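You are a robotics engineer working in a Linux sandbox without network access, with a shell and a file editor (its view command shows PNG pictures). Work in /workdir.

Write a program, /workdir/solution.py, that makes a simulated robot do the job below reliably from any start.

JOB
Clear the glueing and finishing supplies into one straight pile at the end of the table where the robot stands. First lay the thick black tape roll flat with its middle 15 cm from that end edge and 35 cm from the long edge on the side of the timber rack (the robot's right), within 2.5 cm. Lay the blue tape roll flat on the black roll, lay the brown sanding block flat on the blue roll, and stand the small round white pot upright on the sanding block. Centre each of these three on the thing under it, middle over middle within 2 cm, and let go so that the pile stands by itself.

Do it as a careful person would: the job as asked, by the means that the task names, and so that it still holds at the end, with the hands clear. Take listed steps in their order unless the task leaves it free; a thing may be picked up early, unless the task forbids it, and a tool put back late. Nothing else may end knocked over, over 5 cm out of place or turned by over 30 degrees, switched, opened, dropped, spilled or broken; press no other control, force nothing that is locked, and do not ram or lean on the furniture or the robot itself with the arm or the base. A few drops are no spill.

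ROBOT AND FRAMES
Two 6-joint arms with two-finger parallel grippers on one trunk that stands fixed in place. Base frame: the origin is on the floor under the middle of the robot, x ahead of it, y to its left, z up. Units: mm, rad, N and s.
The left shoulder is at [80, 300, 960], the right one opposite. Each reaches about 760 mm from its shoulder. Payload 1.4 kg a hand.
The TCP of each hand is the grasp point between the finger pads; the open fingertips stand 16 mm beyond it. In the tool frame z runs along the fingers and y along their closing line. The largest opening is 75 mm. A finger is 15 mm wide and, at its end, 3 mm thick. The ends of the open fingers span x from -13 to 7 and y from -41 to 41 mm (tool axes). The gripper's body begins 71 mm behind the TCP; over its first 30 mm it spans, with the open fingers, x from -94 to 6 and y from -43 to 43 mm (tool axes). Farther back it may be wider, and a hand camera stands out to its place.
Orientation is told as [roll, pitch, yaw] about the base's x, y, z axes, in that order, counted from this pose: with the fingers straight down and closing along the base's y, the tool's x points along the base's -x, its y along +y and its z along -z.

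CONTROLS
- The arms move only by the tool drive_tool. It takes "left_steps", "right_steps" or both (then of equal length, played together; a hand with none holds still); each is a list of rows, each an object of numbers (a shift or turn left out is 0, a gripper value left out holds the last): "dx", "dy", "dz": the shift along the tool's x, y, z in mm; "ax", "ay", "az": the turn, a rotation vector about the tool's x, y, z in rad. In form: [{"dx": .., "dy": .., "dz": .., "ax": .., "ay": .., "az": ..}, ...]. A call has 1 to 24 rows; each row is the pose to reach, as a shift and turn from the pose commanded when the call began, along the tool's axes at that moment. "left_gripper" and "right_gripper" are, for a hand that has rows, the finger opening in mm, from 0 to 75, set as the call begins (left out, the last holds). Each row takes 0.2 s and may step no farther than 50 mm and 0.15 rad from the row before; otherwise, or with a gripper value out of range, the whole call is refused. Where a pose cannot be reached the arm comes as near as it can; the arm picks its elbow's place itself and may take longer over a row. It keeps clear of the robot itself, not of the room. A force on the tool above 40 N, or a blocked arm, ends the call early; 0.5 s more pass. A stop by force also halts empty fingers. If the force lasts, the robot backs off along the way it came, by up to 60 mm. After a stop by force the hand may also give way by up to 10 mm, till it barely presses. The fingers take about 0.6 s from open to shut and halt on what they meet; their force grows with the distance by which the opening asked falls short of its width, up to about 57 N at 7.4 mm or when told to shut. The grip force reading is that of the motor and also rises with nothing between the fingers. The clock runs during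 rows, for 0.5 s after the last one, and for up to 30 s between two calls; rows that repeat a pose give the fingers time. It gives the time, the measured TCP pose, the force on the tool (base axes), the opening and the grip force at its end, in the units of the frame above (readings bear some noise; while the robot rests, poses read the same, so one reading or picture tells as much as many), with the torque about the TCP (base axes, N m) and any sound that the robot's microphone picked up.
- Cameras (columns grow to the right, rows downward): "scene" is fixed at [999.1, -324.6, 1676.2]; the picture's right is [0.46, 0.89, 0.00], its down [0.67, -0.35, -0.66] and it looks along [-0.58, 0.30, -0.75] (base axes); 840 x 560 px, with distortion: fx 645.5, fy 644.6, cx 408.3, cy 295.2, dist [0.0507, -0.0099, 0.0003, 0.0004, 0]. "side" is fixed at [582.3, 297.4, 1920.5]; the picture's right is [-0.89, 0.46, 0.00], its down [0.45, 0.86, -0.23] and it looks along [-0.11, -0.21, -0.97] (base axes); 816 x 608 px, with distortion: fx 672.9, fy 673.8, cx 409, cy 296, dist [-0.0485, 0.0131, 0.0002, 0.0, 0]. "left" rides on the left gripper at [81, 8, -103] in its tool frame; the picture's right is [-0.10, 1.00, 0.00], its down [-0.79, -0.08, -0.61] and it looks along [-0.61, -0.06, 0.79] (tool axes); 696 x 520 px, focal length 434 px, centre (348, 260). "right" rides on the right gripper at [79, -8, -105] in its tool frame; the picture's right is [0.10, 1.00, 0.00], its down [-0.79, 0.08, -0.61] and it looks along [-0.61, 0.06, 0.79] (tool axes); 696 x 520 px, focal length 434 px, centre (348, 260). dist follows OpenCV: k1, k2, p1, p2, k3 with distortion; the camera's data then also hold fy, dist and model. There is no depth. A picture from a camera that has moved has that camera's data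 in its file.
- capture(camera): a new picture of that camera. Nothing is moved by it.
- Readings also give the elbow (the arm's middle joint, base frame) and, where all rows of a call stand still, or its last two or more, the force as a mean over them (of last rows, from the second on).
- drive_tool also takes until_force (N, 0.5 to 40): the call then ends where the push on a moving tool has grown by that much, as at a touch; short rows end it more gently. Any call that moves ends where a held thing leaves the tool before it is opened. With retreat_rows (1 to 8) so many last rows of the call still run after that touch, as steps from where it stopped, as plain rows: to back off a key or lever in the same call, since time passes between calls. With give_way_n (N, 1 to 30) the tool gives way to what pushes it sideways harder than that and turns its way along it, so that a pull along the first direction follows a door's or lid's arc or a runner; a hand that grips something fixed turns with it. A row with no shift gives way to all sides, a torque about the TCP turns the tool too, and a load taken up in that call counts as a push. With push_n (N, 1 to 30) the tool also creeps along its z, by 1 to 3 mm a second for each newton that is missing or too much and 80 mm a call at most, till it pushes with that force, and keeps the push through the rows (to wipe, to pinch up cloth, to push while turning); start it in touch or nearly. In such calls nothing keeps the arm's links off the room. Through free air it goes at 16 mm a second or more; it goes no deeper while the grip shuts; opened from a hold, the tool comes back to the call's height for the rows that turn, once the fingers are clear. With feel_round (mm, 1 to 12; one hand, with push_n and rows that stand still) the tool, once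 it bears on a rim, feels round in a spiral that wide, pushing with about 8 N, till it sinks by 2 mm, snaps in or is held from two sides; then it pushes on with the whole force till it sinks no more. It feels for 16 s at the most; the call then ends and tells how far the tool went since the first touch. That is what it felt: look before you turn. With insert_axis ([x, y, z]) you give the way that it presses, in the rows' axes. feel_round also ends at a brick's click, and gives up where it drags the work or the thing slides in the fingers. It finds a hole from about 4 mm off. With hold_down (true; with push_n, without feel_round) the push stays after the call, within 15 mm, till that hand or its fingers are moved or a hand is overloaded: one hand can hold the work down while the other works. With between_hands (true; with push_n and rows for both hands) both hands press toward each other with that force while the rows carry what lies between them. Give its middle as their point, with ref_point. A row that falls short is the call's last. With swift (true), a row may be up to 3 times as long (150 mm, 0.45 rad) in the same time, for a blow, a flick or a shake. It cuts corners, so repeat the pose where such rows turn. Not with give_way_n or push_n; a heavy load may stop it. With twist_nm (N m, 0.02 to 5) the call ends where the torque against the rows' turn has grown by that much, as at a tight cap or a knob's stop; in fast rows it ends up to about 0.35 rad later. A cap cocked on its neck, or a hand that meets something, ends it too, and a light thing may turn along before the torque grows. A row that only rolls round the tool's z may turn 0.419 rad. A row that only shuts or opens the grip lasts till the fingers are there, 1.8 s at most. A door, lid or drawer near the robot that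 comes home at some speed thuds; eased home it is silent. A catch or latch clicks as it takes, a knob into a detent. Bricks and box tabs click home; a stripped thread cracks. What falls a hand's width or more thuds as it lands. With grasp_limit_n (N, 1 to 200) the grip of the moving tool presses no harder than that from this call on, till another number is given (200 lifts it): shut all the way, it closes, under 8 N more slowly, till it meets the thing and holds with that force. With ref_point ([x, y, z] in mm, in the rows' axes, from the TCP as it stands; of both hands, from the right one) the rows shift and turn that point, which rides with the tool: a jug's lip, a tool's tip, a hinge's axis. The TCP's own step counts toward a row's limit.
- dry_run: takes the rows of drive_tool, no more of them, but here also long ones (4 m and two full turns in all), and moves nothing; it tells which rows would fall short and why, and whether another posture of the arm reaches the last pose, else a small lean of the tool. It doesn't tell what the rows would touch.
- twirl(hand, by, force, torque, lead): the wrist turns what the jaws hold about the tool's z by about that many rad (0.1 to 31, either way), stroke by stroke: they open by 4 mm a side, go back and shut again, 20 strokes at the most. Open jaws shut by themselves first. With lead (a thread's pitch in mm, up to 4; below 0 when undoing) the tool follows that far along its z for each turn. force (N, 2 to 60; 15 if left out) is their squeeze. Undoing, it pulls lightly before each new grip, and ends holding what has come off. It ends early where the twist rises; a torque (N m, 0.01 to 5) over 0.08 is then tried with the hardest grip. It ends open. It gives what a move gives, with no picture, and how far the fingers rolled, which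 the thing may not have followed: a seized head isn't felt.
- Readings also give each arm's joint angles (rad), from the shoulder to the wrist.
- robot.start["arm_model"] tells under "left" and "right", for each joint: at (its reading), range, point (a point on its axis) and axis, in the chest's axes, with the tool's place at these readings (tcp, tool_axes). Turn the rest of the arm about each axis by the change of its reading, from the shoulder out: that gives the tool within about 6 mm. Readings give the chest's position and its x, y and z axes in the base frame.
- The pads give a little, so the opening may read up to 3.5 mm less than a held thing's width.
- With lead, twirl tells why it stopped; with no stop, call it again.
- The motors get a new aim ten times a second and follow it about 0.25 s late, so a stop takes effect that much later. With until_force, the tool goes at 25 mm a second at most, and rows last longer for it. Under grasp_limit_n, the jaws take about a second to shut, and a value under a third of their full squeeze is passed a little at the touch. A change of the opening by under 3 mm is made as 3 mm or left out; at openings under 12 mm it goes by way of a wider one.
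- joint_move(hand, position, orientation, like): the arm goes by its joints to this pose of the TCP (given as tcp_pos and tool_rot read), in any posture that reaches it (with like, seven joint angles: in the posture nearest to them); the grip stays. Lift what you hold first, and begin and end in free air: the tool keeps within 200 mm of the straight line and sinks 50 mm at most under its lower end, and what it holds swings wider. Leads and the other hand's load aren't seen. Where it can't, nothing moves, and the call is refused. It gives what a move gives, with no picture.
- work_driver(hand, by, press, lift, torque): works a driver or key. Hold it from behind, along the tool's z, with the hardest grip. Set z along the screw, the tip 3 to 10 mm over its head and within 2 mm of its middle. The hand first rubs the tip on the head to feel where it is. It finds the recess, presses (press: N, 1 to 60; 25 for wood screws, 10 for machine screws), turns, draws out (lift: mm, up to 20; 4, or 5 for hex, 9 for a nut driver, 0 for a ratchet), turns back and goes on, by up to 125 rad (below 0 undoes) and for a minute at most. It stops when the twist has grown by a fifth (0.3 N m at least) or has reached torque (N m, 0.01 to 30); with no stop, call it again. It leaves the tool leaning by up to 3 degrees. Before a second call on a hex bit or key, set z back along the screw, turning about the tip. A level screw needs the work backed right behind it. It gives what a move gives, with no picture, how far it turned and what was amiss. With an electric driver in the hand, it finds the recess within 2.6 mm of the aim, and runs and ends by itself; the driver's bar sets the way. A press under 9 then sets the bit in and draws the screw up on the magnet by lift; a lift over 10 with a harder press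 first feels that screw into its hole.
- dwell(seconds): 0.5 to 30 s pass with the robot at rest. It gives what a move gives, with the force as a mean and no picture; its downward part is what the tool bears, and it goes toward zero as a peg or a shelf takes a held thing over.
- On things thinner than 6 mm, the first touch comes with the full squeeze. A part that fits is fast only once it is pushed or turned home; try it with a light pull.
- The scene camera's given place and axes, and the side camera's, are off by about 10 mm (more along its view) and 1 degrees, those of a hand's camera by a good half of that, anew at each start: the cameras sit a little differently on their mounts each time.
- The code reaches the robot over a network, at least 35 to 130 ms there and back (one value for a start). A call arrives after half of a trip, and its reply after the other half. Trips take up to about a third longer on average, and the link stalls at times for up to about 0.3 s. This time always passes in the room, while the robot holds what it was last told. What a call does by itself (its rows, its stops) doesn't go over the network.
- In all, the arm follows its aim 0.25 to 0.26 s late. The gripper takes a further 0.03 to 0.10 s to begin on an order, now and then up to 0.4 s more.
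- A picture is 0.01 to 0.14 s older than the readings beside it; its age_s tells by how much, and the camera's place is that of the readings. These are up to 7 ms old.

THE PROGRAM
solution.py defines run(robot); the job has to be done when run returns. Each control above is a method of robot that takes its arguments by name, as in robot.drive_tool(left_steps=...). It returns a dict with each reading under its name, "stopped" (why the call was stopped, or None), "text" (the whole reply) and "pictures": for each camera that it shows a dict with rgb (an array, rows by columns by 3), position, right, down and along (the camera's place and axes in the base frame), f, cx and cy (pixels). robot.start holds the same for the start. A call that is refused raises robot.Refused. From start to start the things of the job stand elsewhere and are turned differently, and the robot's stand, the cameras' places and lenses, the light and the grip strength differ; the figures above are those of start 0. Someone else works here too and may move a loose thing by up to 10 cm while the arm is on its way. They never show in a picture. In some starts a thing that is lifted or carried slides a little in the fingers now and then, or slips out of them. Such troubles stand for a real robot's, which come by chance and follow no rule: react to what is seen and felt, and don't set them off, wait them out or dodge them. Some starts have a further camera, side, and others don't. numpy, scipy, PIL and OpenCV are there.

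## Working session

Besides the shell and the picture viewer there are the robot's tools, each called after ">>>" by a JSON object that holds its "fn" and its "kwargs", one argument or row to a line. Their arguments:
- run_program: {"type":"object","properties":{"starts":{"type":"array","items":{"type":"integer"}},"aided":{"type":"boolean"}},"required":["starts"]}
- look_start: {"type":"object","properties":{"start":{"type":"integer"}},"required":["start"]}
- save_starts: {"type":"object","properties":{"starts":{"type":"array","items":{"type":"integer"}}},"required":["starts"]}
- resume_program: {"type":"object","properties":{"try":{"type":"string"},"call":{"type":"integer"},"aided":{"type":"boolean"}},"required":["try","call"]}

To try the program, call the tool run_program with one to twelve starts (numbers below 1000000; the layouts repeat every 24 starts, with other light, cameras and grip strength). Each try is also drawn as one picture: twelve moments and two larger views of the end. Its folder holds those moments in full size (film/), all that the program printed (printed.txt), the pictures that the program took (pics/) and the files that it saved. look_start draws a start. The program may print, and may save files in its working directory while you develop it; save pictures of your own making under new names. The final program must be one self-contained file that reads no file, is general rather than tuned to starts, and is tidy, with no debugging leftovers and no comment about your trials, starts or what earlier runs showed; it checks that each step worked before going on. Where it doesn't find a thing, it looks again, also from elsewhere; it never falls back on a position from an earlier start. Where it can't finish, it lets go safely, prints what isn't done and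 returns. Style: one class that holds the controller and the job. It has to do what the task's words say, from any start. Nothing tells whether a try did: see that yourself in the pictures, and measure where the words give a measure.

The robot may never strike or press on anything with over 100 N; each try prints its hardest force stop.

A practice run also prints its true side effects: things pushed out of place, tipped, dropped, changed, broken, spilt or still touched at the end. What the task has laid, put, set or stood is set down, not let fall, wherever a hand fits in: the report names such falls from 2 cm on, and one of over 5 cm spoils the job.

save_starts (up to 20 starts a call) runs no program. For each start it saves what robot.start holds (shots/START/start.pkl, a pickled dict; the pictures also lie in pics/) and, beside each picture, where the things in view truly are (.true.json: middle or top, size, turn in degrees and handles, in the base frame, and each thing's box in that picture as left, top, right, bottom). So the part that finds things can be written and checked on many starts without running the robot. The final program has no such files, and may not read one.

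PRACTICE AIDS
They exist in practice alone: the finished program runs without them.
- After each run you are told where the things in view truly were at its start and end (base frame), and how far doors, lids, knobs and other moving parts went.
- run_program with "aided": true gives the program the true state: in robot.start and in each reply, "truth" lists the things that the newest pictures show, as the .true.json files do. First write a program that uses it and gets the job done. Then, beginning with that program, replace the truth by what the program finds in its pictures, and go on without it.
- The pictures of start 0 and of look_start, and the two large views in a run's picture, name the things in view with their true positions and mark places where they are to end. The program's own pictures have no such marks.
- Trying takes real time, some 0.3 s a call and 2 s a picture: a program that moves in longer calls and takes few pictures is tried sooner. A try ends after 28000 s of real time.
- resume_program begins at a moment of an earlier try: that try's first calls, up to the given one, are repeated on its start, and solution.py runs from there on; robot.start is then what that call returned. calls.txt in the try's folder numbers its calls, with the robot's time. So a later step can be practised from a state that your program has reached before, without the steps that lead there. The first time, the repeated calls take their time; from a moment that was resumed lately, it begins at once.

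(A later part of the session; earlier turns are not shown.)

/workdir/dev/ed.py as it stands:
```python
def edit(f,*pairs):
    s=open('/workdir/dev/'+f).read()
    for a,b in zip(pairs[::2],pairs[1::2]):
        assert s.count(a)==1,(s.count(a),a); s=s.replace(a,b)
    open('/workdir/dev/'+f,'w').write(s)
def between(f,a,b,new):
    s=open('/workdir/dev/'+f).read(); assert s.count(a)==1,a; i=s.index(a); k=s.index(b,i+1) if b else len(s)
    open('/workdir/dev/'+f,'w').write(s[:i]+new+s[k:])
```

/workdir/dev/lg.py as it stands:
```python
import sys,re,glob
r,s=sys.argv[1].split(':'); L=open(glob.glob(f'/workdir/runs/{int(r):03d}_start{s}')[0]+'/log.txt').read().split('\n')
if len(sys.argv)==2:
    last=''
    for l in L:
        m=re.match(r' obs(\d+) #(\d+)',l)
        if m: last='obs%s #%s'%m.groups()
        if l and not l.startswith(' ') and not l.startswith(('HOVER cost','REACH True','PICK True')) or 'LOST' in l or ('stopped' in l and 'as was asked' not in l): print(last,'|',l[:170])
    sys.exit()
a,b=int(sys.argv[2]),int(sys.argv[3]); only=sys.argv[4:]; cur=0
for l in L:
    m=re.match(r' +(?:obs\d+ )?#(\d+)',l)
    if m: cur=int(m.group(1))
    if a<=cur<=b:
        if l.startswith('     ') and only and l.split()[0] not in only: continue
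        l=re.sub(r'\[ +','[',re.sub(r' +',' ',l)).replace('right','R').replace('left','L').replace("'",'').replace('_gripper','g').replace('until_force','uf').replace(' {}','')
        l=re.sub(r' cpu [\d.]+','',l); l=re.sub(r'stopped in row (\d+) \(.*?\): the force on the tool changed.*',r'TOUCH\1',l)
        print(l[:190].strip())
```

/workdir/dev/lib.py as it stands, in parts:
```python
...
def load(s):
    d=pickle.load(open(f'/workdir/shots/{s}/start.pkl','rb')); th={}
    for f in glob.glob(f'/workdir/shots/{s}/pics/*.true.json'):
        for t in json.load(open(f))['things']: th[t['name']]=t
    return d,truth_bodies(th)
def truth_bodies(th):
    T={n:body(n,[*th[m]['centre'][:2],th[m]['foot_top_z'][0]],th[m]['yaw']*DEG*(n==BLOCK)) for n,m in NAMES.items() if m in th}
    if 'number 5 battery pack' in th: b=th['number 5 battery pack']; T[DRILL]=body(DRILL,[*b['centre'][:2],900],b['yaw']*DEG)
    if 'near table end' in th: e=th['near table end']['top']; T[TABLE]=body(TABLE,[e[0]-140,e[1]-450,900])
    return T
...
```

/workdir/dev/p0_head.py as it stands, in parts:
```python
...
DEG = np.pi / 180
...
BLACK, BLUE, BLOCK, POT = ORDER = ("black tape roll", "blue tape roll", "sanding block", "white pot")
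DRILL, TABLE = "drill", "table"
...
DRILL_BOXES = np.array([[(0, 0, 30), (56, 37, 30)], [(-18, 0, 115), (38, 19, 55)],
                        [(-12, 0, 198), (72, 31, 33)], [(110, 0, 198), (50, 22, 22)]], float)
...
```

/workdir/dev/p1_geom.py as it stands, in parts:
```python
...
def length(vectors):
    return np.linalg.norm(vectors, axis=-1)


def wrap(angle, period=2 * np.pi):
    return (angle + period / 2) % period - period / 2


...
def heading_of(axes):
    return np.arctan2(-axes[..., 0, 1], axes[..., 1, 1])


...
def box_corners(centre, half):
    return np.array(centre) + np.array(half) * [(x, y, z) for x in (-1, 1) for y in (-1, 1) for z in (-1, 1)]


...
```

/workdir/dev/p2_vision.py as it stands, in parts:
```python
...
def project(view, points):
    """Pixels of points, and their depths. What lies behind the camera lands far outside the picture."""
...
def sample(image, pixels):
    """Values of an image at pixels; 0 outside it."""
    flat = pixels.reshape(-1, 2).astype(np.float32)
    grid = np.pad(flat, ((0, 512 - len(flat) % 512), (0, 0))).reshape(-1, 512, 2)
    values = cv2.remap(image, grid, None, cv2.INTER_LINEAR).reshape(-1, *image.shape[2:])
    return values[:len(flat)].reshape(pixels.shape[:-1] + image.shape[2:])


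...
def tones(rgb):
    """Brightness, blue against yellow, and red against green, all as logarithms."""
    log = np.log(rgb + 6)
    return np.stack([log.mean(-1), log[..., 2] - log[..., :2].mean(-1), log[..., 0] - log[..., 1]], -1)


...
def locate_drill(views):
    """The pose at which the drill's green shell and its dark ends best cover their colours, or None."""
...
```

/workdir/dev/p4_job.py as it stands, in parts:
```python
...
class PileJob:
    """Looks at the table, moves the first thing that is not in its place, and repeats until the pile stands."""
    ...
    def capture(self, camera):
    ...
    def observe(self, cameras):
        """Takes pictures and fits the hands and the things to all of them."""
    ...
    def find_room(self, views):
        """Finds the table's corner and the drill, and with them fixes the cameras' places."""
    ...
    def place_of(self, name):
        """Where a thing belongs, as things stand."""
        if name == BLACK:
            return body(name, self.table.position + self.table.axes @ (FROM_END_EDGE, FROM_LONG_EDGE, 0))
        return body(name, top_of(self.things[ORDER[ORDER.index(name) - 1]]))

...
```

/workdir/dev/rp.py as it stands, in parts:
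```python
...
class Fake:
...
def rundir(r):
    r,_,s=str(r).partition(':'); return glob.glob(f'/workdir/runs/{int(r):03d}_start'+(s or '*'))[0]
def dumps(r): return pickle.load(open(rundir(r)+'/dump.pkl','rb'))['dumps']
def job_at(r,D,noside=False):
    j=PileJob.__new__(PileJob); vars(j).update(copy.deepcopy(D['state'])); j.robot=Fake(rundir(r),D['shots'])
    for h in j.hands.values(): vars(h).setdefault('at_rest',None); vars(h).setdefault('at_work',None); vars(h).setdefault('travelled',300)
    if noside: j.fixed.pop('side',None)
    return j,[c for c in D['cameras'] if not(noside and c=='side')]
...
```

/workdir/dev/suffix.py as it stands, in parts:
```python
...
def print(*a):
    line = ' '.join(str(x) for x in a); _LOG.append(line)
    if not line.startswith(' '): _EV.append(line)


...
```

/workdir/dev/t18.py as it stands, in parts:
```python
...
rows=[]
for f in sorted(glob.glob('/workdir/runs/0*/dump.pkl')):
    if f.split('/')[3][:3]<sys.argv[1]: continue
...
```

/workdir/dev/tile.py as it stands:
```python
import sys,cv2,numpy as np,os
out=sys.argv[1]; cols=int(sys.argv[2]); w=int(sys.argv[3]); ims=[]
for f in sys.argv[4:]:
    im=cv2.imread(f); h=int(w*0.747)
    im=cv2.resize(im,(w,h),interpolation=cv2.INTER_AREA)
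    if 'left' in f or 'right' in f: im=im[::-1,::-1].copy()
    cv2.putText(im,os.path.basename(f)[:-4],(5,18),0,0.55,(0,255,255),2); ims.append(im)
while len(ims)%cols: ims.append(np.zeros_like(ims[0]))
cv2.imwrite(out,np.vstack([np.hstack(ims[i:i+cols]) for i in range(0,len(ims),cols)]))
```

```bash
cd /workdir/dev && for s in 48 49 50 51 52 53 54 56 57 58 59 60; do echo -n "$s "; grep "^ table" /workdir/runs/013_start$s/log.txt | cut -c1-220; done; python3 lg.py 013:59 1 12 | cut -c1-200; ls /workdir/runs/013_start60/pics | head -20
```

```text
48  table (array([ 399.4, -353.6,  900. ]), np.float64(-0.3)) [ 400. -360.  900.] drill (array([544.8, 348.4, 900. ]), 81) [539.0, 346.0, 925.0] 
49  table (array([ 391.2, -366. ,  900. ]), np.float64(0.4)) [ 400. -360.  900.] drill (array([523., 340., 900.]), 82) [539.0, 346.0, 925.0] 
50  table (array([ 392.1, -353.4,  900. ]), np.float64(-0.0)) [ 400. -360.  900.] drill (array([530., 353., 900.]), 81) [539.0, 346.0, 925.0] 
51  table (array([ 402.1, -373.2,  900. ]), np.float64(0.1)) [ 400. -360.  900.] drill (array([544.6, 338.1, 900. ]), 81) [539.0, 346.0, 925.0] 
52  table (array([ 414.3, -361. ,  900. ]), np.float64(-0.1)) [ 400. -360.  900.] drill (array([553., 347., 900.]), 78) [539.0, 346.0, 925.0] 
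53  table (array([ 404.8, -354.4,  900. ]), np.float64(-0.2)) [ 400. -360.  900.] drill (array([544.1, 355. , 900. ]), 84) [539.0, 346.0, 925.0] 
54  table (array([ 401.1, -333.9,  900. ]), np.float64(-1.1)) [ 400. -310.  900.] drill (array([576., 382., 900.]), 167) [539.0, 396.0, 925.0] 
56  table (array([ 387.6, -404.3,  900. ]), np.float64(-1.0)) [ 400. -410.  900.] drill (array([534.8, 294.1, 900. ]), 78) [539.0, 296.0, 925.0] 
57  table (array([ 436.2, -368.3,  900. ]), np.float64(-0.7)) [ 450. -360.  900.] drill (array([580.3, 333. , 900. ]), 80) [589.0, 346.0, 925.0] 
58  table (array([ 399.4, -425.3,  900. ]), np.float64(0.3)) [ 400. -410.  900.] drill (array([533.1, 282.2, 900. ]), 83) [539.0, 296.0, 925.0] 
59  table (array([ 388.8, -353.2,  900. ]), np.float64(-0.1)) [ 400. -360.  900.] drill (array([525.2, 365.9, 900. ]), 5) [539.0, 346.0, 925.0] 
60  table (array([ 398.5, -167.7,  900. ]), np.float64(-0.2)) [ 400. -410.  900.] drill (array([538.5, 279.2, 900. ]), 80) [539.0, 296.0, 925.0] 
#1 R n=12 d=208 {Rg: 75.0} -> [326.6 -273. 1085.8] F[-2. 0.8 -3.5] gap 74.9 0N t=3
#2 L n=12 d=208 {Lg: 75.0} -> [327.7 273.9 1086.1] F[1. 1. -0.5] gap 74.9 0N t=6
obs0 #3
black [620.2 -108.8 924. ] tilt 0.0 ERR[-10.8 7.2 0. ] truetilt 0 sc 0.93/1.00
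blue [653.2 186.3 912.5] tilt 0.0 ERR[-10.8 6.3 0.5] truetilt 0 sc 1.00/1.00
block [471.4 158.6 915. ] tilt 0.0 ERR[-10.6 5.6 0. ] truetilt 0 sc 0.99/1.00
pot [492.8 -261. 922.5] tilt 0.0 ERR[-11.2 8. -0.5] truetilt 0 sc 1.00/1.00
obs1 #6 r lean[0.6 3.1 -0.2] shift[-14.2 4.6 -4.4] l lean[-0.9 3.5 3.6] shift[-13.7 5.8 -1.9]
black [621.2 -108.9 924. ] tilt 0.0 ERR[-9.8 7.1 -0. ] truetilt 0 sc 0.93/1.00 ri 0.98/0.84 le 0.83/0.40
blue [654.6 186.3 912.5] tilt 0.0 ERR[-9.4 6.3 0.5] truetilt 0 sc 1.00/1.00 ri 1.00/0.63 le 0.99/1.00
block [472. 159. 915.] tilt 0.0 ERR[-10. 6. -0.] truetilt 0 sc 1.00/1.00 ri 1.00/0.44 le 0.94/0.90
pot [493.9 -261.4 922.5] tilt 0.0 ERR[-10.1 7.6 -0.5] truetilt 0 sc 1.00/1.00 ri 0.98/0.84 le 0.00/0.00
table (array([388.8, -353.2, 900. ]), np.float64(-0.1)) [400. -360. 900.] drill (array([525.2, 365.9, 900. ]), 5) [539.0, 346.0, 925.0]
MOVE for black : black R -> [539.2 -3.3 900. ] cost 0.2 hold [[0. -46. 37.1]] pitch 39 heading 8
#7 R n=14 d=326 {Rg: 56.0} -> [616.4 -159.6 1003.4] F[-6.5 -2.6 -1.9] gap 55.9 0N t=12
#8 R n=2 d=16 {Rg: 56.0} -> [618.8 -159.8 988.2] F[8.2 1.3 3. ] gap 55.9 0N t=13
obs2 #10 r lean[-0.6 4.1 -0.7] shift[-12.6 -0.9 -10.7]
black [620.8 -109.1 924. ] tilt 0.0 ERR[-10.2 6.9 0. ] truetilt 0 ri 0.69/0.85 sc 0.88/0.50
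blue [653.6 186.5 912.5] tilt 0.0 ERR[-10.4 6.5 0.5] truetilt 0 ri 0.00/0.00 sc 1.00/1.00
block [471.3 159.7 915. ] tilt 0.0 ERR[-10.7 6.7 0. ] truetilt 0 ri 0.00/0.00 sc 1.00/1.00
pot [493.2 -261.6 922.5] tilt 0.0 ERR[-10.8 7.4 -0.5] truetilt 0 ri 0.00/0.00 sc 1.00/1.00
HOVER cost 0.1 pitch 39 heading 8
#11 R n=2 d=5 {Rg: 56.0} -> [619.8 -159.1 978.2] F[5. 0.9 1.5] gap 55.9 0N t=15
000_left.json
000_left.png
000_right.json
000_right.png
000_scene.json
000_scene.png
000_side.json
000_side.png
004_scene.json
004_scene.png
005_scene.json
005_scene.png
006_right.json
006_right.png
007_left.json
007_left.png
010_left.json
010_left.png
011_scene.json
011_scene.png
```

```bash
cd /workdir/runs && python3 /workdir/dev/tile.py /tmp/a.png 3 500 013_start59/pics/005_scene.png 013_start59/pics/006_right.png 013_start59/pics/007_left.png 013_start54/pics/005_scene.png 013_start54/pics/006_right.png 013_start54/pics/007_left.png 013_start60/pics/005_scene.png 013_start60/pics/006_right.png 013_start60/pics/007_left.png && echo ok; cat /workdir/dev/seq.py /workdir/dev/rp.py
```

```text
ok
# sequential replay of recorded runs through the present perception: seq.py [-n] [-v] run[:start] ...
import os
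os.environ['OMP_NUM_THREADS']=os.environ['OPENBLAS_NUM_THREADS']='1'
from rp import *
cv2.setNumThreads(1)
def replay(r,noside=False,verbose=False,stop=None):
    P=pickle.load(open(rundir(r)+'/dump.pkl','rb')); DD,log=P['dumps'],P['log']
    j,_=job_at(r,DD[0],noside); done=DD[0]['shots'][0][0]; out=[]; off=0; cpu=0; bad=0; errs=[]
    for k,D in enumerate(DD):
        first=D['shots'][0][0]
        for n,a,rep in log:
            if done<n<first:
                j.readings.update(rep); h=j.hands['left' if 'left_steps' in a else 'right']; g=a.get(h.name+'_gripper'); w=a[h.name+'_steps'][-1]; h.travelled+=np.linalg.norm([w[c] for c in ('dx','dy','dz')])+200*np.linalg.norm([w[c] for c in ('ax','ay','az')])
                if g==0 and len(a[h.name+'_steps'])==6 and j.things:
                    t=min(j.things.values(),key=lambda t:length(top_of(t)-j.pose(h).position)); 
                    dl=D['state']['hands'][h.name].load
                    if dl and dl.name in j.things: t=j.things[dl.name]
                    h.load=seen_from(j.pose(h),t)
                elif h.load and g: name=h.load.name; h.load=None; name in j.things and j.settle(j.things[name])
                if h.load and j.gap(h)<SHAPES[h.load.name].held[0]: j.things.pop(h.load.name,None); h.load=None
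        done=first; j.readings.update(D['state']['readings']); j.robot=Fake(rundir(r),D['shots'])
        cams=[c for c in D['cameras'] if not(noside and c=='side')]
        if 'left' in cams and 'right' in cams:
            for h in j.hands.values(): h.lean,h.shift=h.at_rest or (h.lean,h.shift)
        t=time.process_time()
        if not j.things and len(cams)>len(j.fixed): j.observe(j.fixed)
        views=j.observe(cams)
        if not j.table and j.things and len(cams)>len(j.fixed): j.find_room(views)
        cpu+=time.process_time()-t
        if k==0 and D['truth']: off=np.mean([middle(t)-D['truth'][NAMES[n]]['centre'] for n,t in j.things.items()],0)*[1,1,0]
        notes=[]
        for n in ORDER:
            tr=D['truth'].get(NAMES[n])
            if n not in j.things:
                if not tr or tr['centre'][2]>880: notes.append(SHORT[n]+' LOST')
                continue
            th=j.things[n]
            if tr:
                e=middle(th)-tr['centre']-off; errs.append(length(e))
                if length(e)>5.5 or abs(tilt_of(th)/DEG-min(tr['tilt'],180-tr['tilt']))>4.5: notes.append('%s%s err%s tilt %.0f/%d'%(SHORT[n],'*'*(n in j.loads()),e,tilt_of(th)/DEG,tr['tilt']))
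            for v in views:
                m=match(v,th,3,j.obstacles())
                if v.hand and m.seen>0.25 and m.support<0.45: notes.append('%s%s %s %.2f/%.2f'%(SHORT[n],'*'*(n in j.loads()),v.camera[:2],m.support,m.seen))
        bad+=bool(notes)
        if notes or verbose: out.append('  obs%d %s %s'%(k,' '.join('lean%s shift%s'%(turn_vector(v.hand.lean)/DEG,v.hand.shift) for v in views if v.hand) if verbose else '','; '.join(notes)))
        if k==stop: return j,views,D
    return '%s: %d obs, %d bad, cpu %.1f/obs, err %.1f'%(r,len(DD),bad,cpu/len(DD),np.mean(errs or [0])),out
def job(a):
    try: return replay(*a)
    except Exception:
        import traceback; return a[0]+' '+traceback.format_exc(),[]
if __name__=='__main__':
    from multiprocessing import Pool
    rs=[]
    for a in sys.argv[1:]:
        if a[0]!='-': rs+=[a] if ':' in a else [a+':'+p.split('start')[1] for p in sorted(glob.glob(f'/workdir/runs/{int(a):03d}_*'))]
    lim=1000 if '-v' in sys.argv or '-a' in sys.argv else 4
    for head,out in Pool().imap(job,[(r,'-n' in sys.argv,'-v' in sys.argv) for r in rs]):
        if out or '-q' not in sys.argv: print(head); [print(l[:200]) for l in out[:lim]]
from lib import *
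import copy
np.set_printoptions(precision=1,suppress=True,linewidth=200)
SHORT={BLACK:'black',BLUE:'blue',BLOCK:'block',POT:'pot'}
class Fake:
    def __init__(s,run,shots): s.run=run; s.shots={}; [s.shots.setdefault(c,(n,p)) for n,c,p in shots]
    def capture(s,camera):
        n,p=s.shots[camera]; f=files(s.run)[n]; assert camera in f[-12:]
        return {'pictures':{camera:dict(p,rgb=cv2.imread(f)[:,:,::-1])}}
import functools
@functools.lru_cache(None)
def files(run):
    calls=[int(l.split()[0]) for l in open(run+'/calls.txt') if 'capture' in l]
    fs=sorted((f for f in glob.glob(run+'/pics/*.png') if int(os.path.basename(f).split('_')[0])>0),key=lambda f:int(os.path.basename(f).split('_')[0]))
    return dict(zip(calls,fs))
def rundir(r):
    r,_,s=str(r).partition(':'); return glob.glob(f'/workdir/runs/{int(r):03d}_start'+(s or '*'))[0]
def dumps(r): return pickle.load(open(rundir(r)+'/dump.pkl','rb'))['dumps']
def job_at(r,D,noside=False):
    j=PileJob.__new__(PileJob); vars(j).update(copy.deepcopy(D['state'])); j.robot=Fake(rundir(r),D['shots'])
    for h in j.hands.values(): vars(h).setdefault('at_rest',None); vars(h).setdefault('at_work',None); vars(h).setdefault('travelled',300)
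    if noside: j.fixed.pop('side',None)
    return j,[c for c in D['cameras'] if not(noside and c=='side')]
def report(j,views,D):
    out=' '.join('%s lean%s shift%s'%(v.camera[0],turn_vector(v.hand.lean)/DEG,v.hand.shift) for v in views if v.hand)
    for n in D['names']:
        if n not in j.things: out+='\n    %s LOST'%SHORT[n]; continue
        th=j.things[n]; tr=D['truth'].get(NAMES[n])
        out+='\n    %s %s tilt %s'%(SHORT[n],middle(th),th.axes[:2,2]/DEG)
        if tr: out+=' ERR%s true tilt %s'%(middle(th)-tr['centre'],tr['tilt'])
        out+=' '+' '.join('%s %.2f/%.2f'%(v.camera[:2],m.support,m.seen) for v in views for m in [match(v,th,3,j.obstacles())])
    return out
def picture(j,views,names,size=(620,464)):
    ims=[]
    for v in views:
        ms=[match(v,j.things[n],4,j.obstacles()) for n in names if n in j.things]
        if j.table: ms.append(match(v,j.table,4,j.obstacles()))
        if v.hand: im=cv2.resize(draw(v,ms,1),size,interpolation=cv2.INTER_AREA)[::-1,::-1]
        elif len(views)>3 or not ms or ms[0].thing.name==TABLE: im=cv2.resize(draw(v,ms,1),size,interpolation=cv2.INTER_AREA)
        else:
            p=project(v,middle(ms[0].thing))[0]*3; im=cv2.getRectSubPix(draw(v,ms,3),size,tuple(p.astype(float)))
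        ims.append(im)
    return ims
if __name__=='__main__':
    r=sys.argv[1]; DD=dumps(r); rows=[]; noside='-n' in sys.argv
    for k in [a for a in sys.argv[2:] if a!='-n']:
        D=DD[int(k)]; j,cams=job_at(r,D,noside); views=j.observe(cams,D['names'])
        print('obs',k,report(j,views,D)); rows+=picture(j,views,D['names'])
    cols=3 if len(rows)%3==0 else 2
    while len(rows)%cols: rows.append(0*rows[0])
    cv2.imwrite('/tmp/a.png',np.vstack([np.hstack(rows[i:i+cols]) for i in range(0,len(rows),cols)]))
```

View /tmp/a.png

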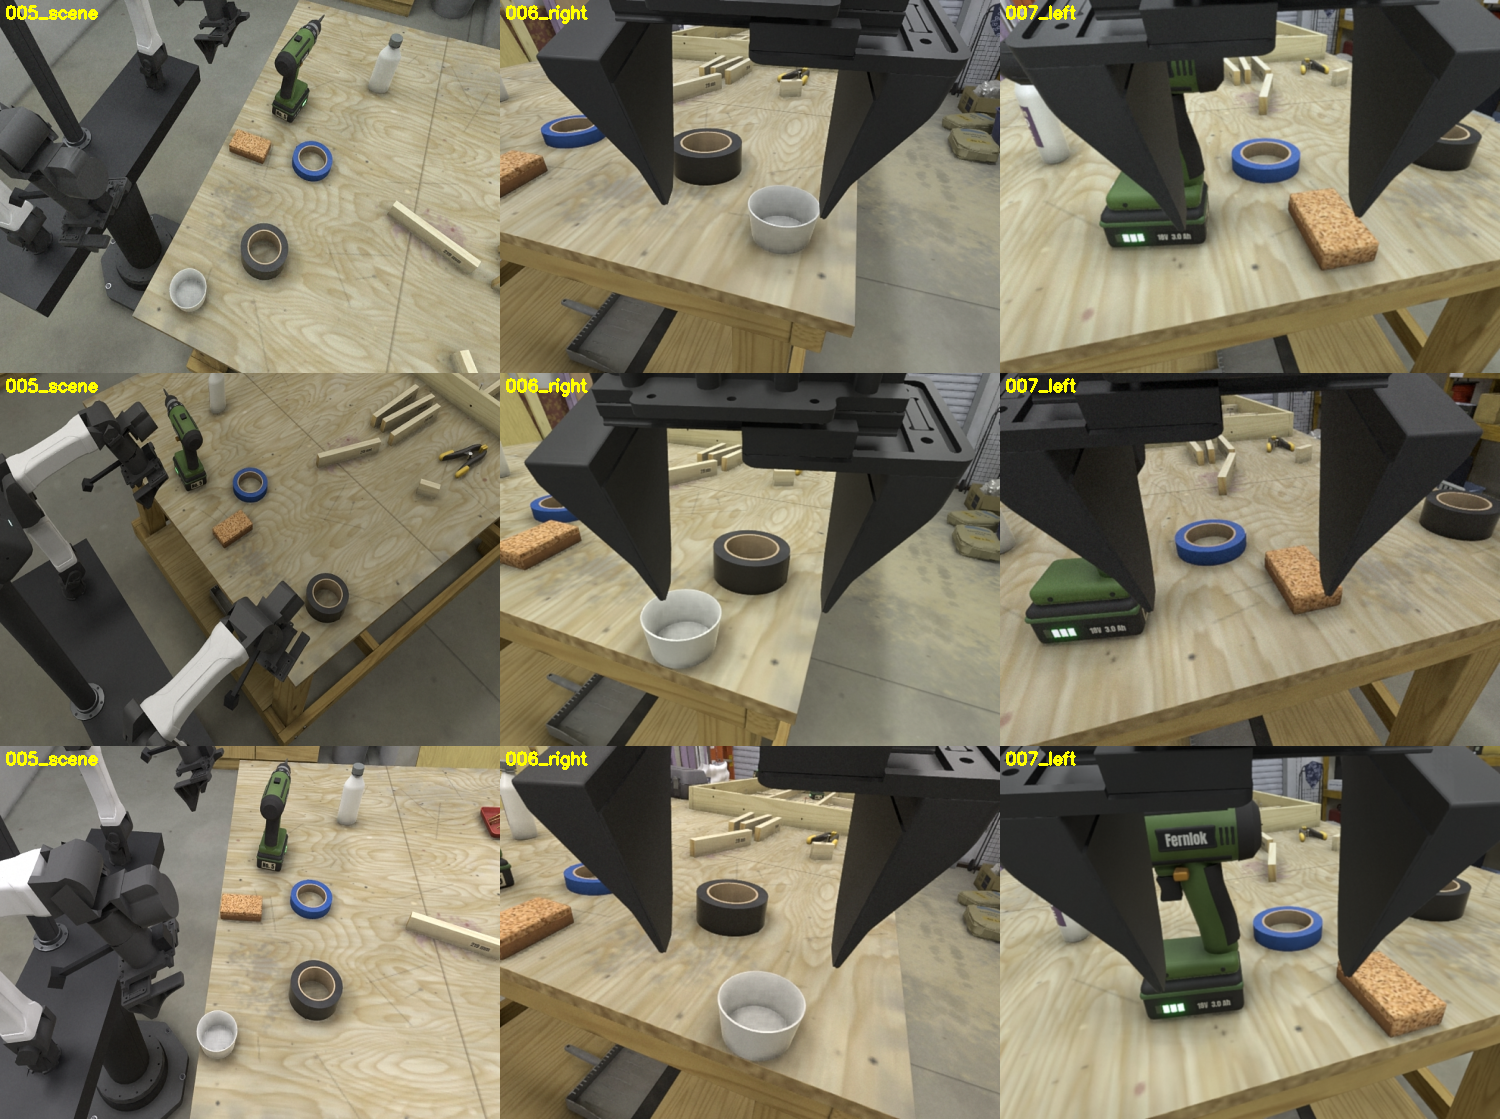

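```bash
cd /workdir/dev && cat > room.py <<'EOF'
# first-survey views of a recorded run
import os
os.environ['OMP_NUM_THREADS']=os.environ['OPENBLAS_NUM_THREADS']='1'
from rp import *
cv2.setNumThreads(1)
def first_views(r,noside=True):
    DD=dumps(r); D=next(d for d in DD if 'left' in d['cameras'] and 'right' in d['cameras'])
    j,_=job_at(r,DD[0],noside); j.readings.update(D['state']['readings']); j.robot=Fake(rundir(r),D['shots'])
    cams=[c for c in D['cameras'] if not(noside and c=='side')]
    j.observe(j.fixed); views=j.observe(cams)
    T=truth_bodies(D['truth']); off=np.mean([t.position-T[n].position for n,t in j.things.items()],0)*[1,1,0]
    return j,views,T,off
if __name__=='__main__':
    rows=[]
    for r in sys.argv[2:]:
        j,views,T,off=first_views(r); key={'t':TABLE,'d':DRILL,'k':BLACK}[sys.argv[1]]
        for v in views:
            im=(v.like[key]*(0.4+0.6*v.free))[...,None]*[0,160,0]+0.45*v.rgb[:,:,::-1]
            im=cv2.resize(im.clip(0,255).astype(np.uint8),(500,374),interpolation=cv2.INTER_AREA); rows.append(im[::-1,::-1] if v.hand else im)
    cv2.imwrite('/tmp/a.png',np.vstack([np.hstack(rows[i:i+3]) for i in range(0,len(rows),3)])); print('ok')
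EOF
python3 room.py t 013:60 013:54 013:59
```

```text
ok
```

View /tmp/a.png

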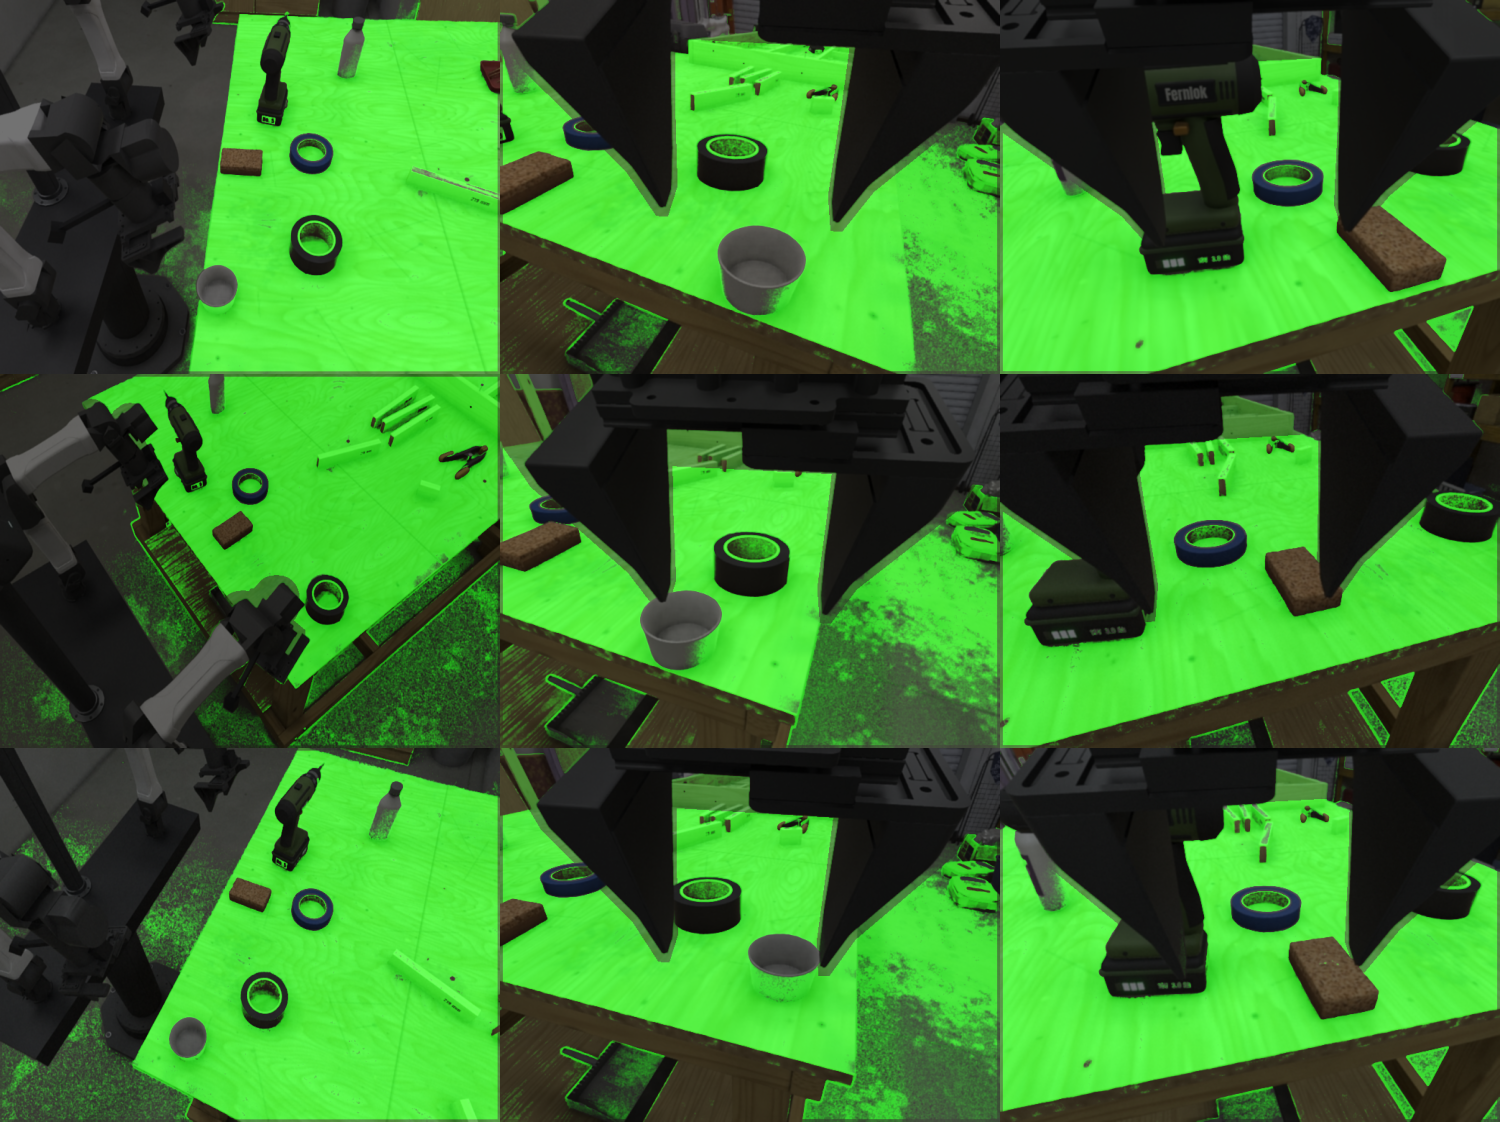

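```bash
cd /workdir/dev && cat >> room.py <<'EOF'
EOF
cat > rb.py <<'EOF'
# room benchmark: rb.py cache | rb.py [t|d] [runs]
from room import *
import room
CACHE='/tmp/roomcache'; os.makedirs(CACHE,exist_ok=True)
RUNS=[f.split('/')[3].replace('_start',':') for f in sorted(glob.glob('/workdir/runs/0*/dump.pkl')) if f.split('/')[3][:3]>='007' and f.split('/')[3][:3] not in('011','012')]
def cases():
    out=[]
    for r in RUNS:
        out.append((r,True))
        if 'side' in dumps(r)[0]['cameras']: out.append((r,False))
    return out
def get(r,noside):
    f=f'{CACHE}/{r}_{noside}.pkl'
    if not os.path.exists(f):
        j,views,T,off=first_views(r,noside); pickle.dump((vars(j),[v.camera for v in views],T,off),open(f,'wb'))
    st,cams,T,off=pickle.load(open(f,'rb')); j=PileJob.__new__(PileJob); vars(j).update(st)
    return j,[j.capture(c) for c in cams],T,off
def test(a):
    r,noside=a; j,views,T,off=get(r,noside); t=time.process_time(); line=''; bad=0
    if 't' in MODE:
        j.find_room(views); off=np.mean([t.position-T[n].position for n,t in j.things.items()],0)*[1,1,0]
        if not j.table: line+=' NO TABLE'; bad=1
        else:
            e=(j.place_of(BLACK).position-off-T[TABLE].position-[150,350,0])[:2]; line+=' goal err %s h %.1f'%(e,heading_of(j.table.axes)/DEG); bad|=length(e)>5
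        d=j.drill
    else: d=locate_drill(views)
    if DRILL in T:
        if not d: line+=' NO DRILL'; bad=1
        else:
            e=(d.position-off-T[DRILL].position)[:2]; h=wrap(heading_of(d.axes)-heading_of(T[DRILL].axes))/DEG; line+=' drill err %s h %.0f'%(e,h); bad|=length(e)>7 or abs(h)>5
    return bad,'%s %s%s cpu %.1f'%(r,'noside' if noside else 'side',line,time.process_time()-t)
MODE=sys.argv[1] if len(sys.argv)>1 else ''
if __name__=='__main__':
    from multiprocessing import Pool
    cs=[c for c in cases() if len(sys.argv)<3 or c[0] in sys.argv[2:]]; n=0
    for bad,l in Pool(2).imap(test,cs):
        n+=bad
        if bad or len(sys.argv)>2 or 'v' in MODE: print(l,flush=True)
    print(n,'bad of',len(cs))
EOF
timeout 570 python3 rb.py t
```

```text
multiprocessing.pool.RemoteTraceback: 
"""
Traceback (most recent call last):
  File "/workdir/dev/rb.py", line 21, in test
    j.find_room(views); off=np.mean([t.position-T[n].position for n,t in j.things.items()],0)*[1,1,0]
    ~~~~~~~~~~~^^^^^^^
  File "/workdir/dev/p4_job.py", line 318, in find_room
    self.bundle(views, [], things, [*map(self.loose_camera, views), *(sliding(thing, 30) for thing in things)])
                                   ^^^^^^^^^^^^^^^^^^^^^^^^^^^^^^^^^^^^^^^^^^^^^^^^^^^^^^^^^^^^^^^^^^^^^^^^^^^
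  File "/workdir/dev/p4_job.py", line 140, in loose_camera
    return loose([view] + load, 6 * view.doubt, 2 * DEG * view.doubt, self.pose(view.hand).position)
                                    ^^^^^^^^^^
AttributeError: 'types.SimpleNamespace' object has no attribute 'doubt'
"""

The above exception was the direct cause of the following exception:

Traceback (most recent call last):
  File "/workdir/dev/rb.py", line 36, in <module>
    for bad,l in Pool(2).imap(test,cs):
                 ~~~~~~~~~~~~^^^^^^^^^
AttributeError: 'types.SimpleNamespace' object has no attribute 'doubt'
```

```bash
cd /workdir/dev && python3 - <<'EOF'
from ed import *
edit('rb.py',"    return j,[j.capture(c) for c in cams],T,off","    views=[j.capture(c) for c in cams]\n    for v in views: v.doubt=1.2\n    return j,views,T,off")
EOF
timeout 570 python3 rb.py t
```

```text
007:13 noside goal err [ -2.6 128.5] h 1.0 drill err [-5.1 11.6] h -178 cpu 0.4
007:13 side goal err [-0.2  0.8] h 0.3 drill err [-1.9  8.8] h -144 cpu 0.6
007:6 noside goal err [-0.3  0.6] h 0.8 drill err [-17.2  12.7] h -165 cpu 0.4
008:15 noside goal err [-0.5  2.8] h 1.1 drill err [-8.6 -7.2] h -1 cpu 0.4
008:16 noside goal err [0.2 0.9] h -0.4 drill err [ 1.2 -7.7] h 3 cpu 0.4
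008:17 noside goal err [ -1.2 188.6] h 0.4 drill err [-2.9 -0. ] h 3 cpu 0.4
008:20 noside goal err [-0.2  0.8] h -0.0 drill err [ 1.9 -2. ] h 180 cpu 0.4
008:22 noside goal err [-0.6  1.1] h -1.2 drill err [6.5 6. ] h 3 cpu 0.4
008:22 side goal err [-0.6  0.7] h -0.7 drill err [6.  4.1] h 0 cpu 0.6
008:24 noside goal err [0.5 0.8] h -0.7 drill err [ 0.9 -3.2] h 8 cpu 0.5
008:4 noside goal err [-0.7 -0.4] h -0.3 drill err [5.5 6.1] h 4 cpu 0.4
008:4 side goal err [-0.7 -0.1] h -0.3 drill err [4.9 5.1] h 2 cpu 0.6
008:6 noside goal err [-0.4  0.6] h 0.8 drill err [-19.9  17.2] h 12 cpu 0.4
010:15 noside goal err [-0.5  2.8] h 1.2 drill err [-7.8 -7.6] h -1 cpu 0.4
013:54 noside goal err [0.5 0.9] h -1.1 drill err [29.9 12.5] h 87 cpu 0.4
013:59 noside goal err [-0.3 -0.3] h -0.1 drill err [-3.2 12.5] h -75 cpu 0.4
013:60 noside goal err [  0.6 258.1] h -0.2 drill err [ 0.7 -0.5] h -0 cpu 0.4
17 bad of 58
```

```bash
cd /workdir/dev && cat > t19.py <<'EOF'
from rb import *
np.set_printoptions(precision=2,suppress=True,floatmode='fixed',sign=' ')
def one(a):
    j,views,T,off=get(*a); out=[]
    c=T[TABLE].position+off
    for v in views:
        if v.camera=='left': continue
        xs=np.arange(10,700,4.); res=[]
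        for d in (12,-12):
            p=project(v,c+np.c_[xs,0*xs+d,0*xs])[0]; ok=sample(v.free,p)>.99; res.append((tones(sample(v.rgb,p))-j.wood[v.camera],ok))
        ok=res[0][1]&res[1][1]
        if ok.sum()>5:
            D=(res[1][0]-res[0][0])[ok]
            out.append('%s n%3d in%s diff 15%%%s 50%%%s 85%%%s'%(v.camera[:2],ok.sum(),np.median(res[0][0][ok],0),*np.percentile(D,[15,50,85],axis=0)))
    return a[0],out
if __name__=='__main__':
    from multiprocessing import Pool
    R=Pool(2).map(one,[c for c in cases() if c[1]])
    for cam in('ri','sc'):
        for r,out in R:
            for o in out:
                if o[:2]==cam: print('%-7s'%r,o)
EOF
python3 t19.py | awk 'NR%2==1'
```

```text
007:10  ri n 62 in[ 0.01  0.03 -0.01] diff 15%[-0.22  0.02 -0.04] 50%[-0.17  0.06 -0.03] 85%[-0.08  0.08 -0.02]
007:12  ri n 99 in[ 0.05  0.03 -0.01] diff 15%[-0.21 -0.01 -0.04] 50%[-0.13  0.04 -0.02] 85%[-0.05  0.09 -0.00]
007:2   ri n 34 in[ 0.00  0.04 -0.01] diff 15%[-0.46  0.02 -0.03] 50%[-0.40  0.04 -0.02] 85%[-0.35  0.07 -0.01]
007:4   ri n 26 in[-0.00  0.01 -0.01] diff 15%[-0.46  0.03 -0.04] 50%[-0.40  0.06 -0.03] 85%[-0.21  0.12 -0.01]
007:6   ri n 43 in[ 0.03  0.06 -0.02] diff 15%[-0.54  0.02 -0.03] 50%[-0.48  0.04 -0.02] 85%[-0.41  0.08 -0.01]
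008:14  ri n 49 in[ 0.02  0.04 -0.02] diff 15%[-0.23 -0.00 -0.03] 50%[-0.17  0.05 -0.02] 85%[-0.10  0.09 -0.01]
008:16  ri n 62 in[-0.01  0.03 -0.02] diff 15%[-0.22  0.02 -0.03] 50%[-0.17  0.06 -0.02] 85%[-0.10  0.08 -0.01]
008:18  ri n 50 in[ 0.01  0.05 -0.02] diff 15%[-0.43  0.01 -0.03] 50%[-0.34  0.04 -0.02] 85%[-0.30  0.06 -0.00]
008:20  ri n 91 in[-0.02  0.02 -0.01] diff 15%[-0.21 -0.02 -0.04] 50%[-0.11  0.04 -0.02] 85%[-0.03  0.08 -0.01]
008:22  ri n 70 in[-0.02  0.03 -0.02] diff 15%[-0.22 -0.01 -0.03] 50%[-0.15  0.05 -0.02] 85%[-0.08  0.07 -0.01]
008:4   ri n 33 in[ 0.00  0.02 -0.01] diff 15%[-0.42  0.02 -0.05] 50%[-0.39  0.06 -0.03] 85%[-0.26  0.09 -0.01]
010:15  ri n 75 in[ 0.04  0.04 -0.02] diff 15%[-0.25 -0.02 -0.03] 50%[-0.16  0.03 -0.02] 85%[-0.07  0.07 -0.00]
013:49  ri n 64 in[-0.05  0.03 -0.01] diff 15%[-0.45  0.01 -0.03] 50%[-0.38  0.03 -0.02] 85%[-0.34  0.07 -0.00]
013:51  ri n 35 in[-0.03  0.04 -0.02] diff 15%[-0.41  0.03 -0.03] 50%[-0.35  0.06 -0.02] 85%[-0.16  0.08 -0.01]
013:53  ri n 44 in[ 0.02  0.04 -0.01] diff 15%[-0.46  0.01 -0.04] 50%[-0.39  0.05 -0.02] 85%[-0.33  0.08 -0.01]
013:56  ri n 43 in[ 0.03  0.04 -0.02] diff 15%[-0.23 -0.02 -0.03] 50%[-0.17  0.05 -0.02] 85%[-0.11  0.08 -0.01]
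013:58  ri n 67 in[-0.01  0.03 -0.01] diff 15%[-0.21  0.01 -0.04] 50%[-0.16  0.06 -0.03] 85%[-0.10  0.08 -0.01]
013:60  ri n 89 in[ 0.03  0.03 -0.01] diff 15%[-0.20 -0.00 -0.04] 50%[-0.13  0.05 -0.02] 85%[-0.04  0.08 -0.01]
007:11  sc n 48 in[ 0.03  0.05 -0.02] diff 15%[-0.70 -0.41 -0.03] 50%[-0.53  0.06 -0.02] 85%[-0.47  0.10  0.13]
007:2   sc n 74 in[-0.03  0.03 -0.01] diff 15%[-0.36  0.06 -0.04] 50%[-0.29  0.09 -0.03] 85%[-0.20  0.12 -0.02]
007:4   sc n135 in[ 0.03  0.04 -0.01] diff 15%[-0.96 -0.46  0.10] 50%[-0.85 -0.41  0.12] 85%[-0.77 -0.35  0.14]
007:6   sc n 59 in[-0.04  0.04 -0.02] diff 15%[-1.79 -0.47  0.03] 50%[-0.89 -0.43  0.13] 85%[-0.84 -0.06  0.15]
008:14  sc n 87 in[-0.01  0.03 -0.02] diff 15%[-0.32  0.06 -0.05] 50%[-0.26  0.10 -0.03] 85%[-0.21  0.13 -0.02]
008:16  sc n100 in[ 0.01  0.03 -0.01] diff 15%[-0.31  0.07 -0.06] 50%[-0.24  0.11 -0.03] 85%[-0.18  0.16 -0.02]
008:18  sc n 64 in[-0.04  0.03 -0.02] diff 15%[-0.27  0.01 -0.05] 50%[-0.20  0.08 -0.03] 85%[-0.16  0.12 -0.00]
008:21  sc n 71 in[ 0.08  0.03 -0.02] diff 15%[-0.31  0.05 -0.05] 50%[-0.24  0.09 -0.03] 85%[-0.21  0.12 -0.02]
008:24  sc n137 in[-0.07  0.04 -0.02] diff 15%[-0.30  0.05 -0.05] 50%[-0.23  0.10 -0.03] 85%[-0.15  0.15 -0.02]
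008:6   sc n 59 in[-0.04  0.04 -0.02] diff 15%[-1.78 -0.47  0.03] 50%[-0.89 -0.43  0.13] 85%[-0.84 -0.07  0.15]
013:48  sc n163 in[-0.04  0.05 -0.02] diff 15%[-0.29  0.03 -0.05] 50%[-0.21  0.08 -0.03] 85%[-0.10  0.14 -0.01]
013:50  sc n 84 in[-0.02  0.03 -0.01] diff 15%[-0.30  0.07 -0.04] 50%[-0.23  0.10 -0.03] 85%[-0.17  0.14 -0.02]
013:52  sc n 72 in[-0.01  0.03 -0.01] diff 15%[-0.32  0.07 -0.04] 50%[-0.25  0.10 -0.03] 85%[-0.20  0.13 -0.02]
013:54  sc n173 in[-0.01  0.05 -0.02] diff 15%[-0.80 -0.18 -0.03] 50%[-0.68  0.01 -0.00] 85%[-0.56  0.08  0.08]
013:57  sc n126 in[ 0.03  0.04 -0.02] diff 15%[-0.32  0.04 -0.05] 50%[-0.27  0.08 -0.03] 85%[-0.20  0.13 -0.01]
013:59  sc n 57 in[-0.01  0.04 -0.02] diff 15%[-0.72 -0.36 -0.03] 50%[-0.37  0.05 -0.01] 85%[-0.29  0.08  0.14]
```

```bash
cd /workdir/dev && cat > t20.py <<'EOF'
from rb import *
rows=[]
for r in sys.argv[1:]:
    j,views,T,off=get(r,True); d=T[DRILL]; d.position=d.position+off
    for v in views:
        if v.camera=='right': continue
        im=0.5*v.rgb[:,:,::-1]+v.like[DRILL][...,None]*[0,150,0]+v.like[BLACK][...,None]*[150,0,0]+v.like[TABLE][...,None]*[0,0,60]
        im=(im*(0.5+0.5*v.free[...,None])).clip(0,255).astype(np.uint8); raw=v.rgb[:,:,::-1].astype(np.uint8).copy()
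        for c,h in DRILL_BOXES:
            p=project(v,d.position+box_corners(c,h)@d.axes.T)[0]; cv2.polylines(raw,[cv2.convexHull(p.astype(np.int32))],True,(0,0,255),1)
        p,z=project(v,d.position+[0,20,115]); s=int(330*v.focal[0]/z)
        for a in (raw,im):
            a=cv2.resize(cv2.getRectSubPix(a,(s,s),tuple(p.clip(0,[a.shape[1]-1,a.shape[0]-1]))),(360,360)); rows.append(a[::-1,::-1] if v.hand else a)
cv2.imwrite('/tmp/a.png',np.vstack([np.hstack(rows[i:i+4]) for i in range(0,len(rows),4)])); print('ok')
EOF
python3 t20.py 013:59 013:54 007:13 008:20
```

```text
ok
```

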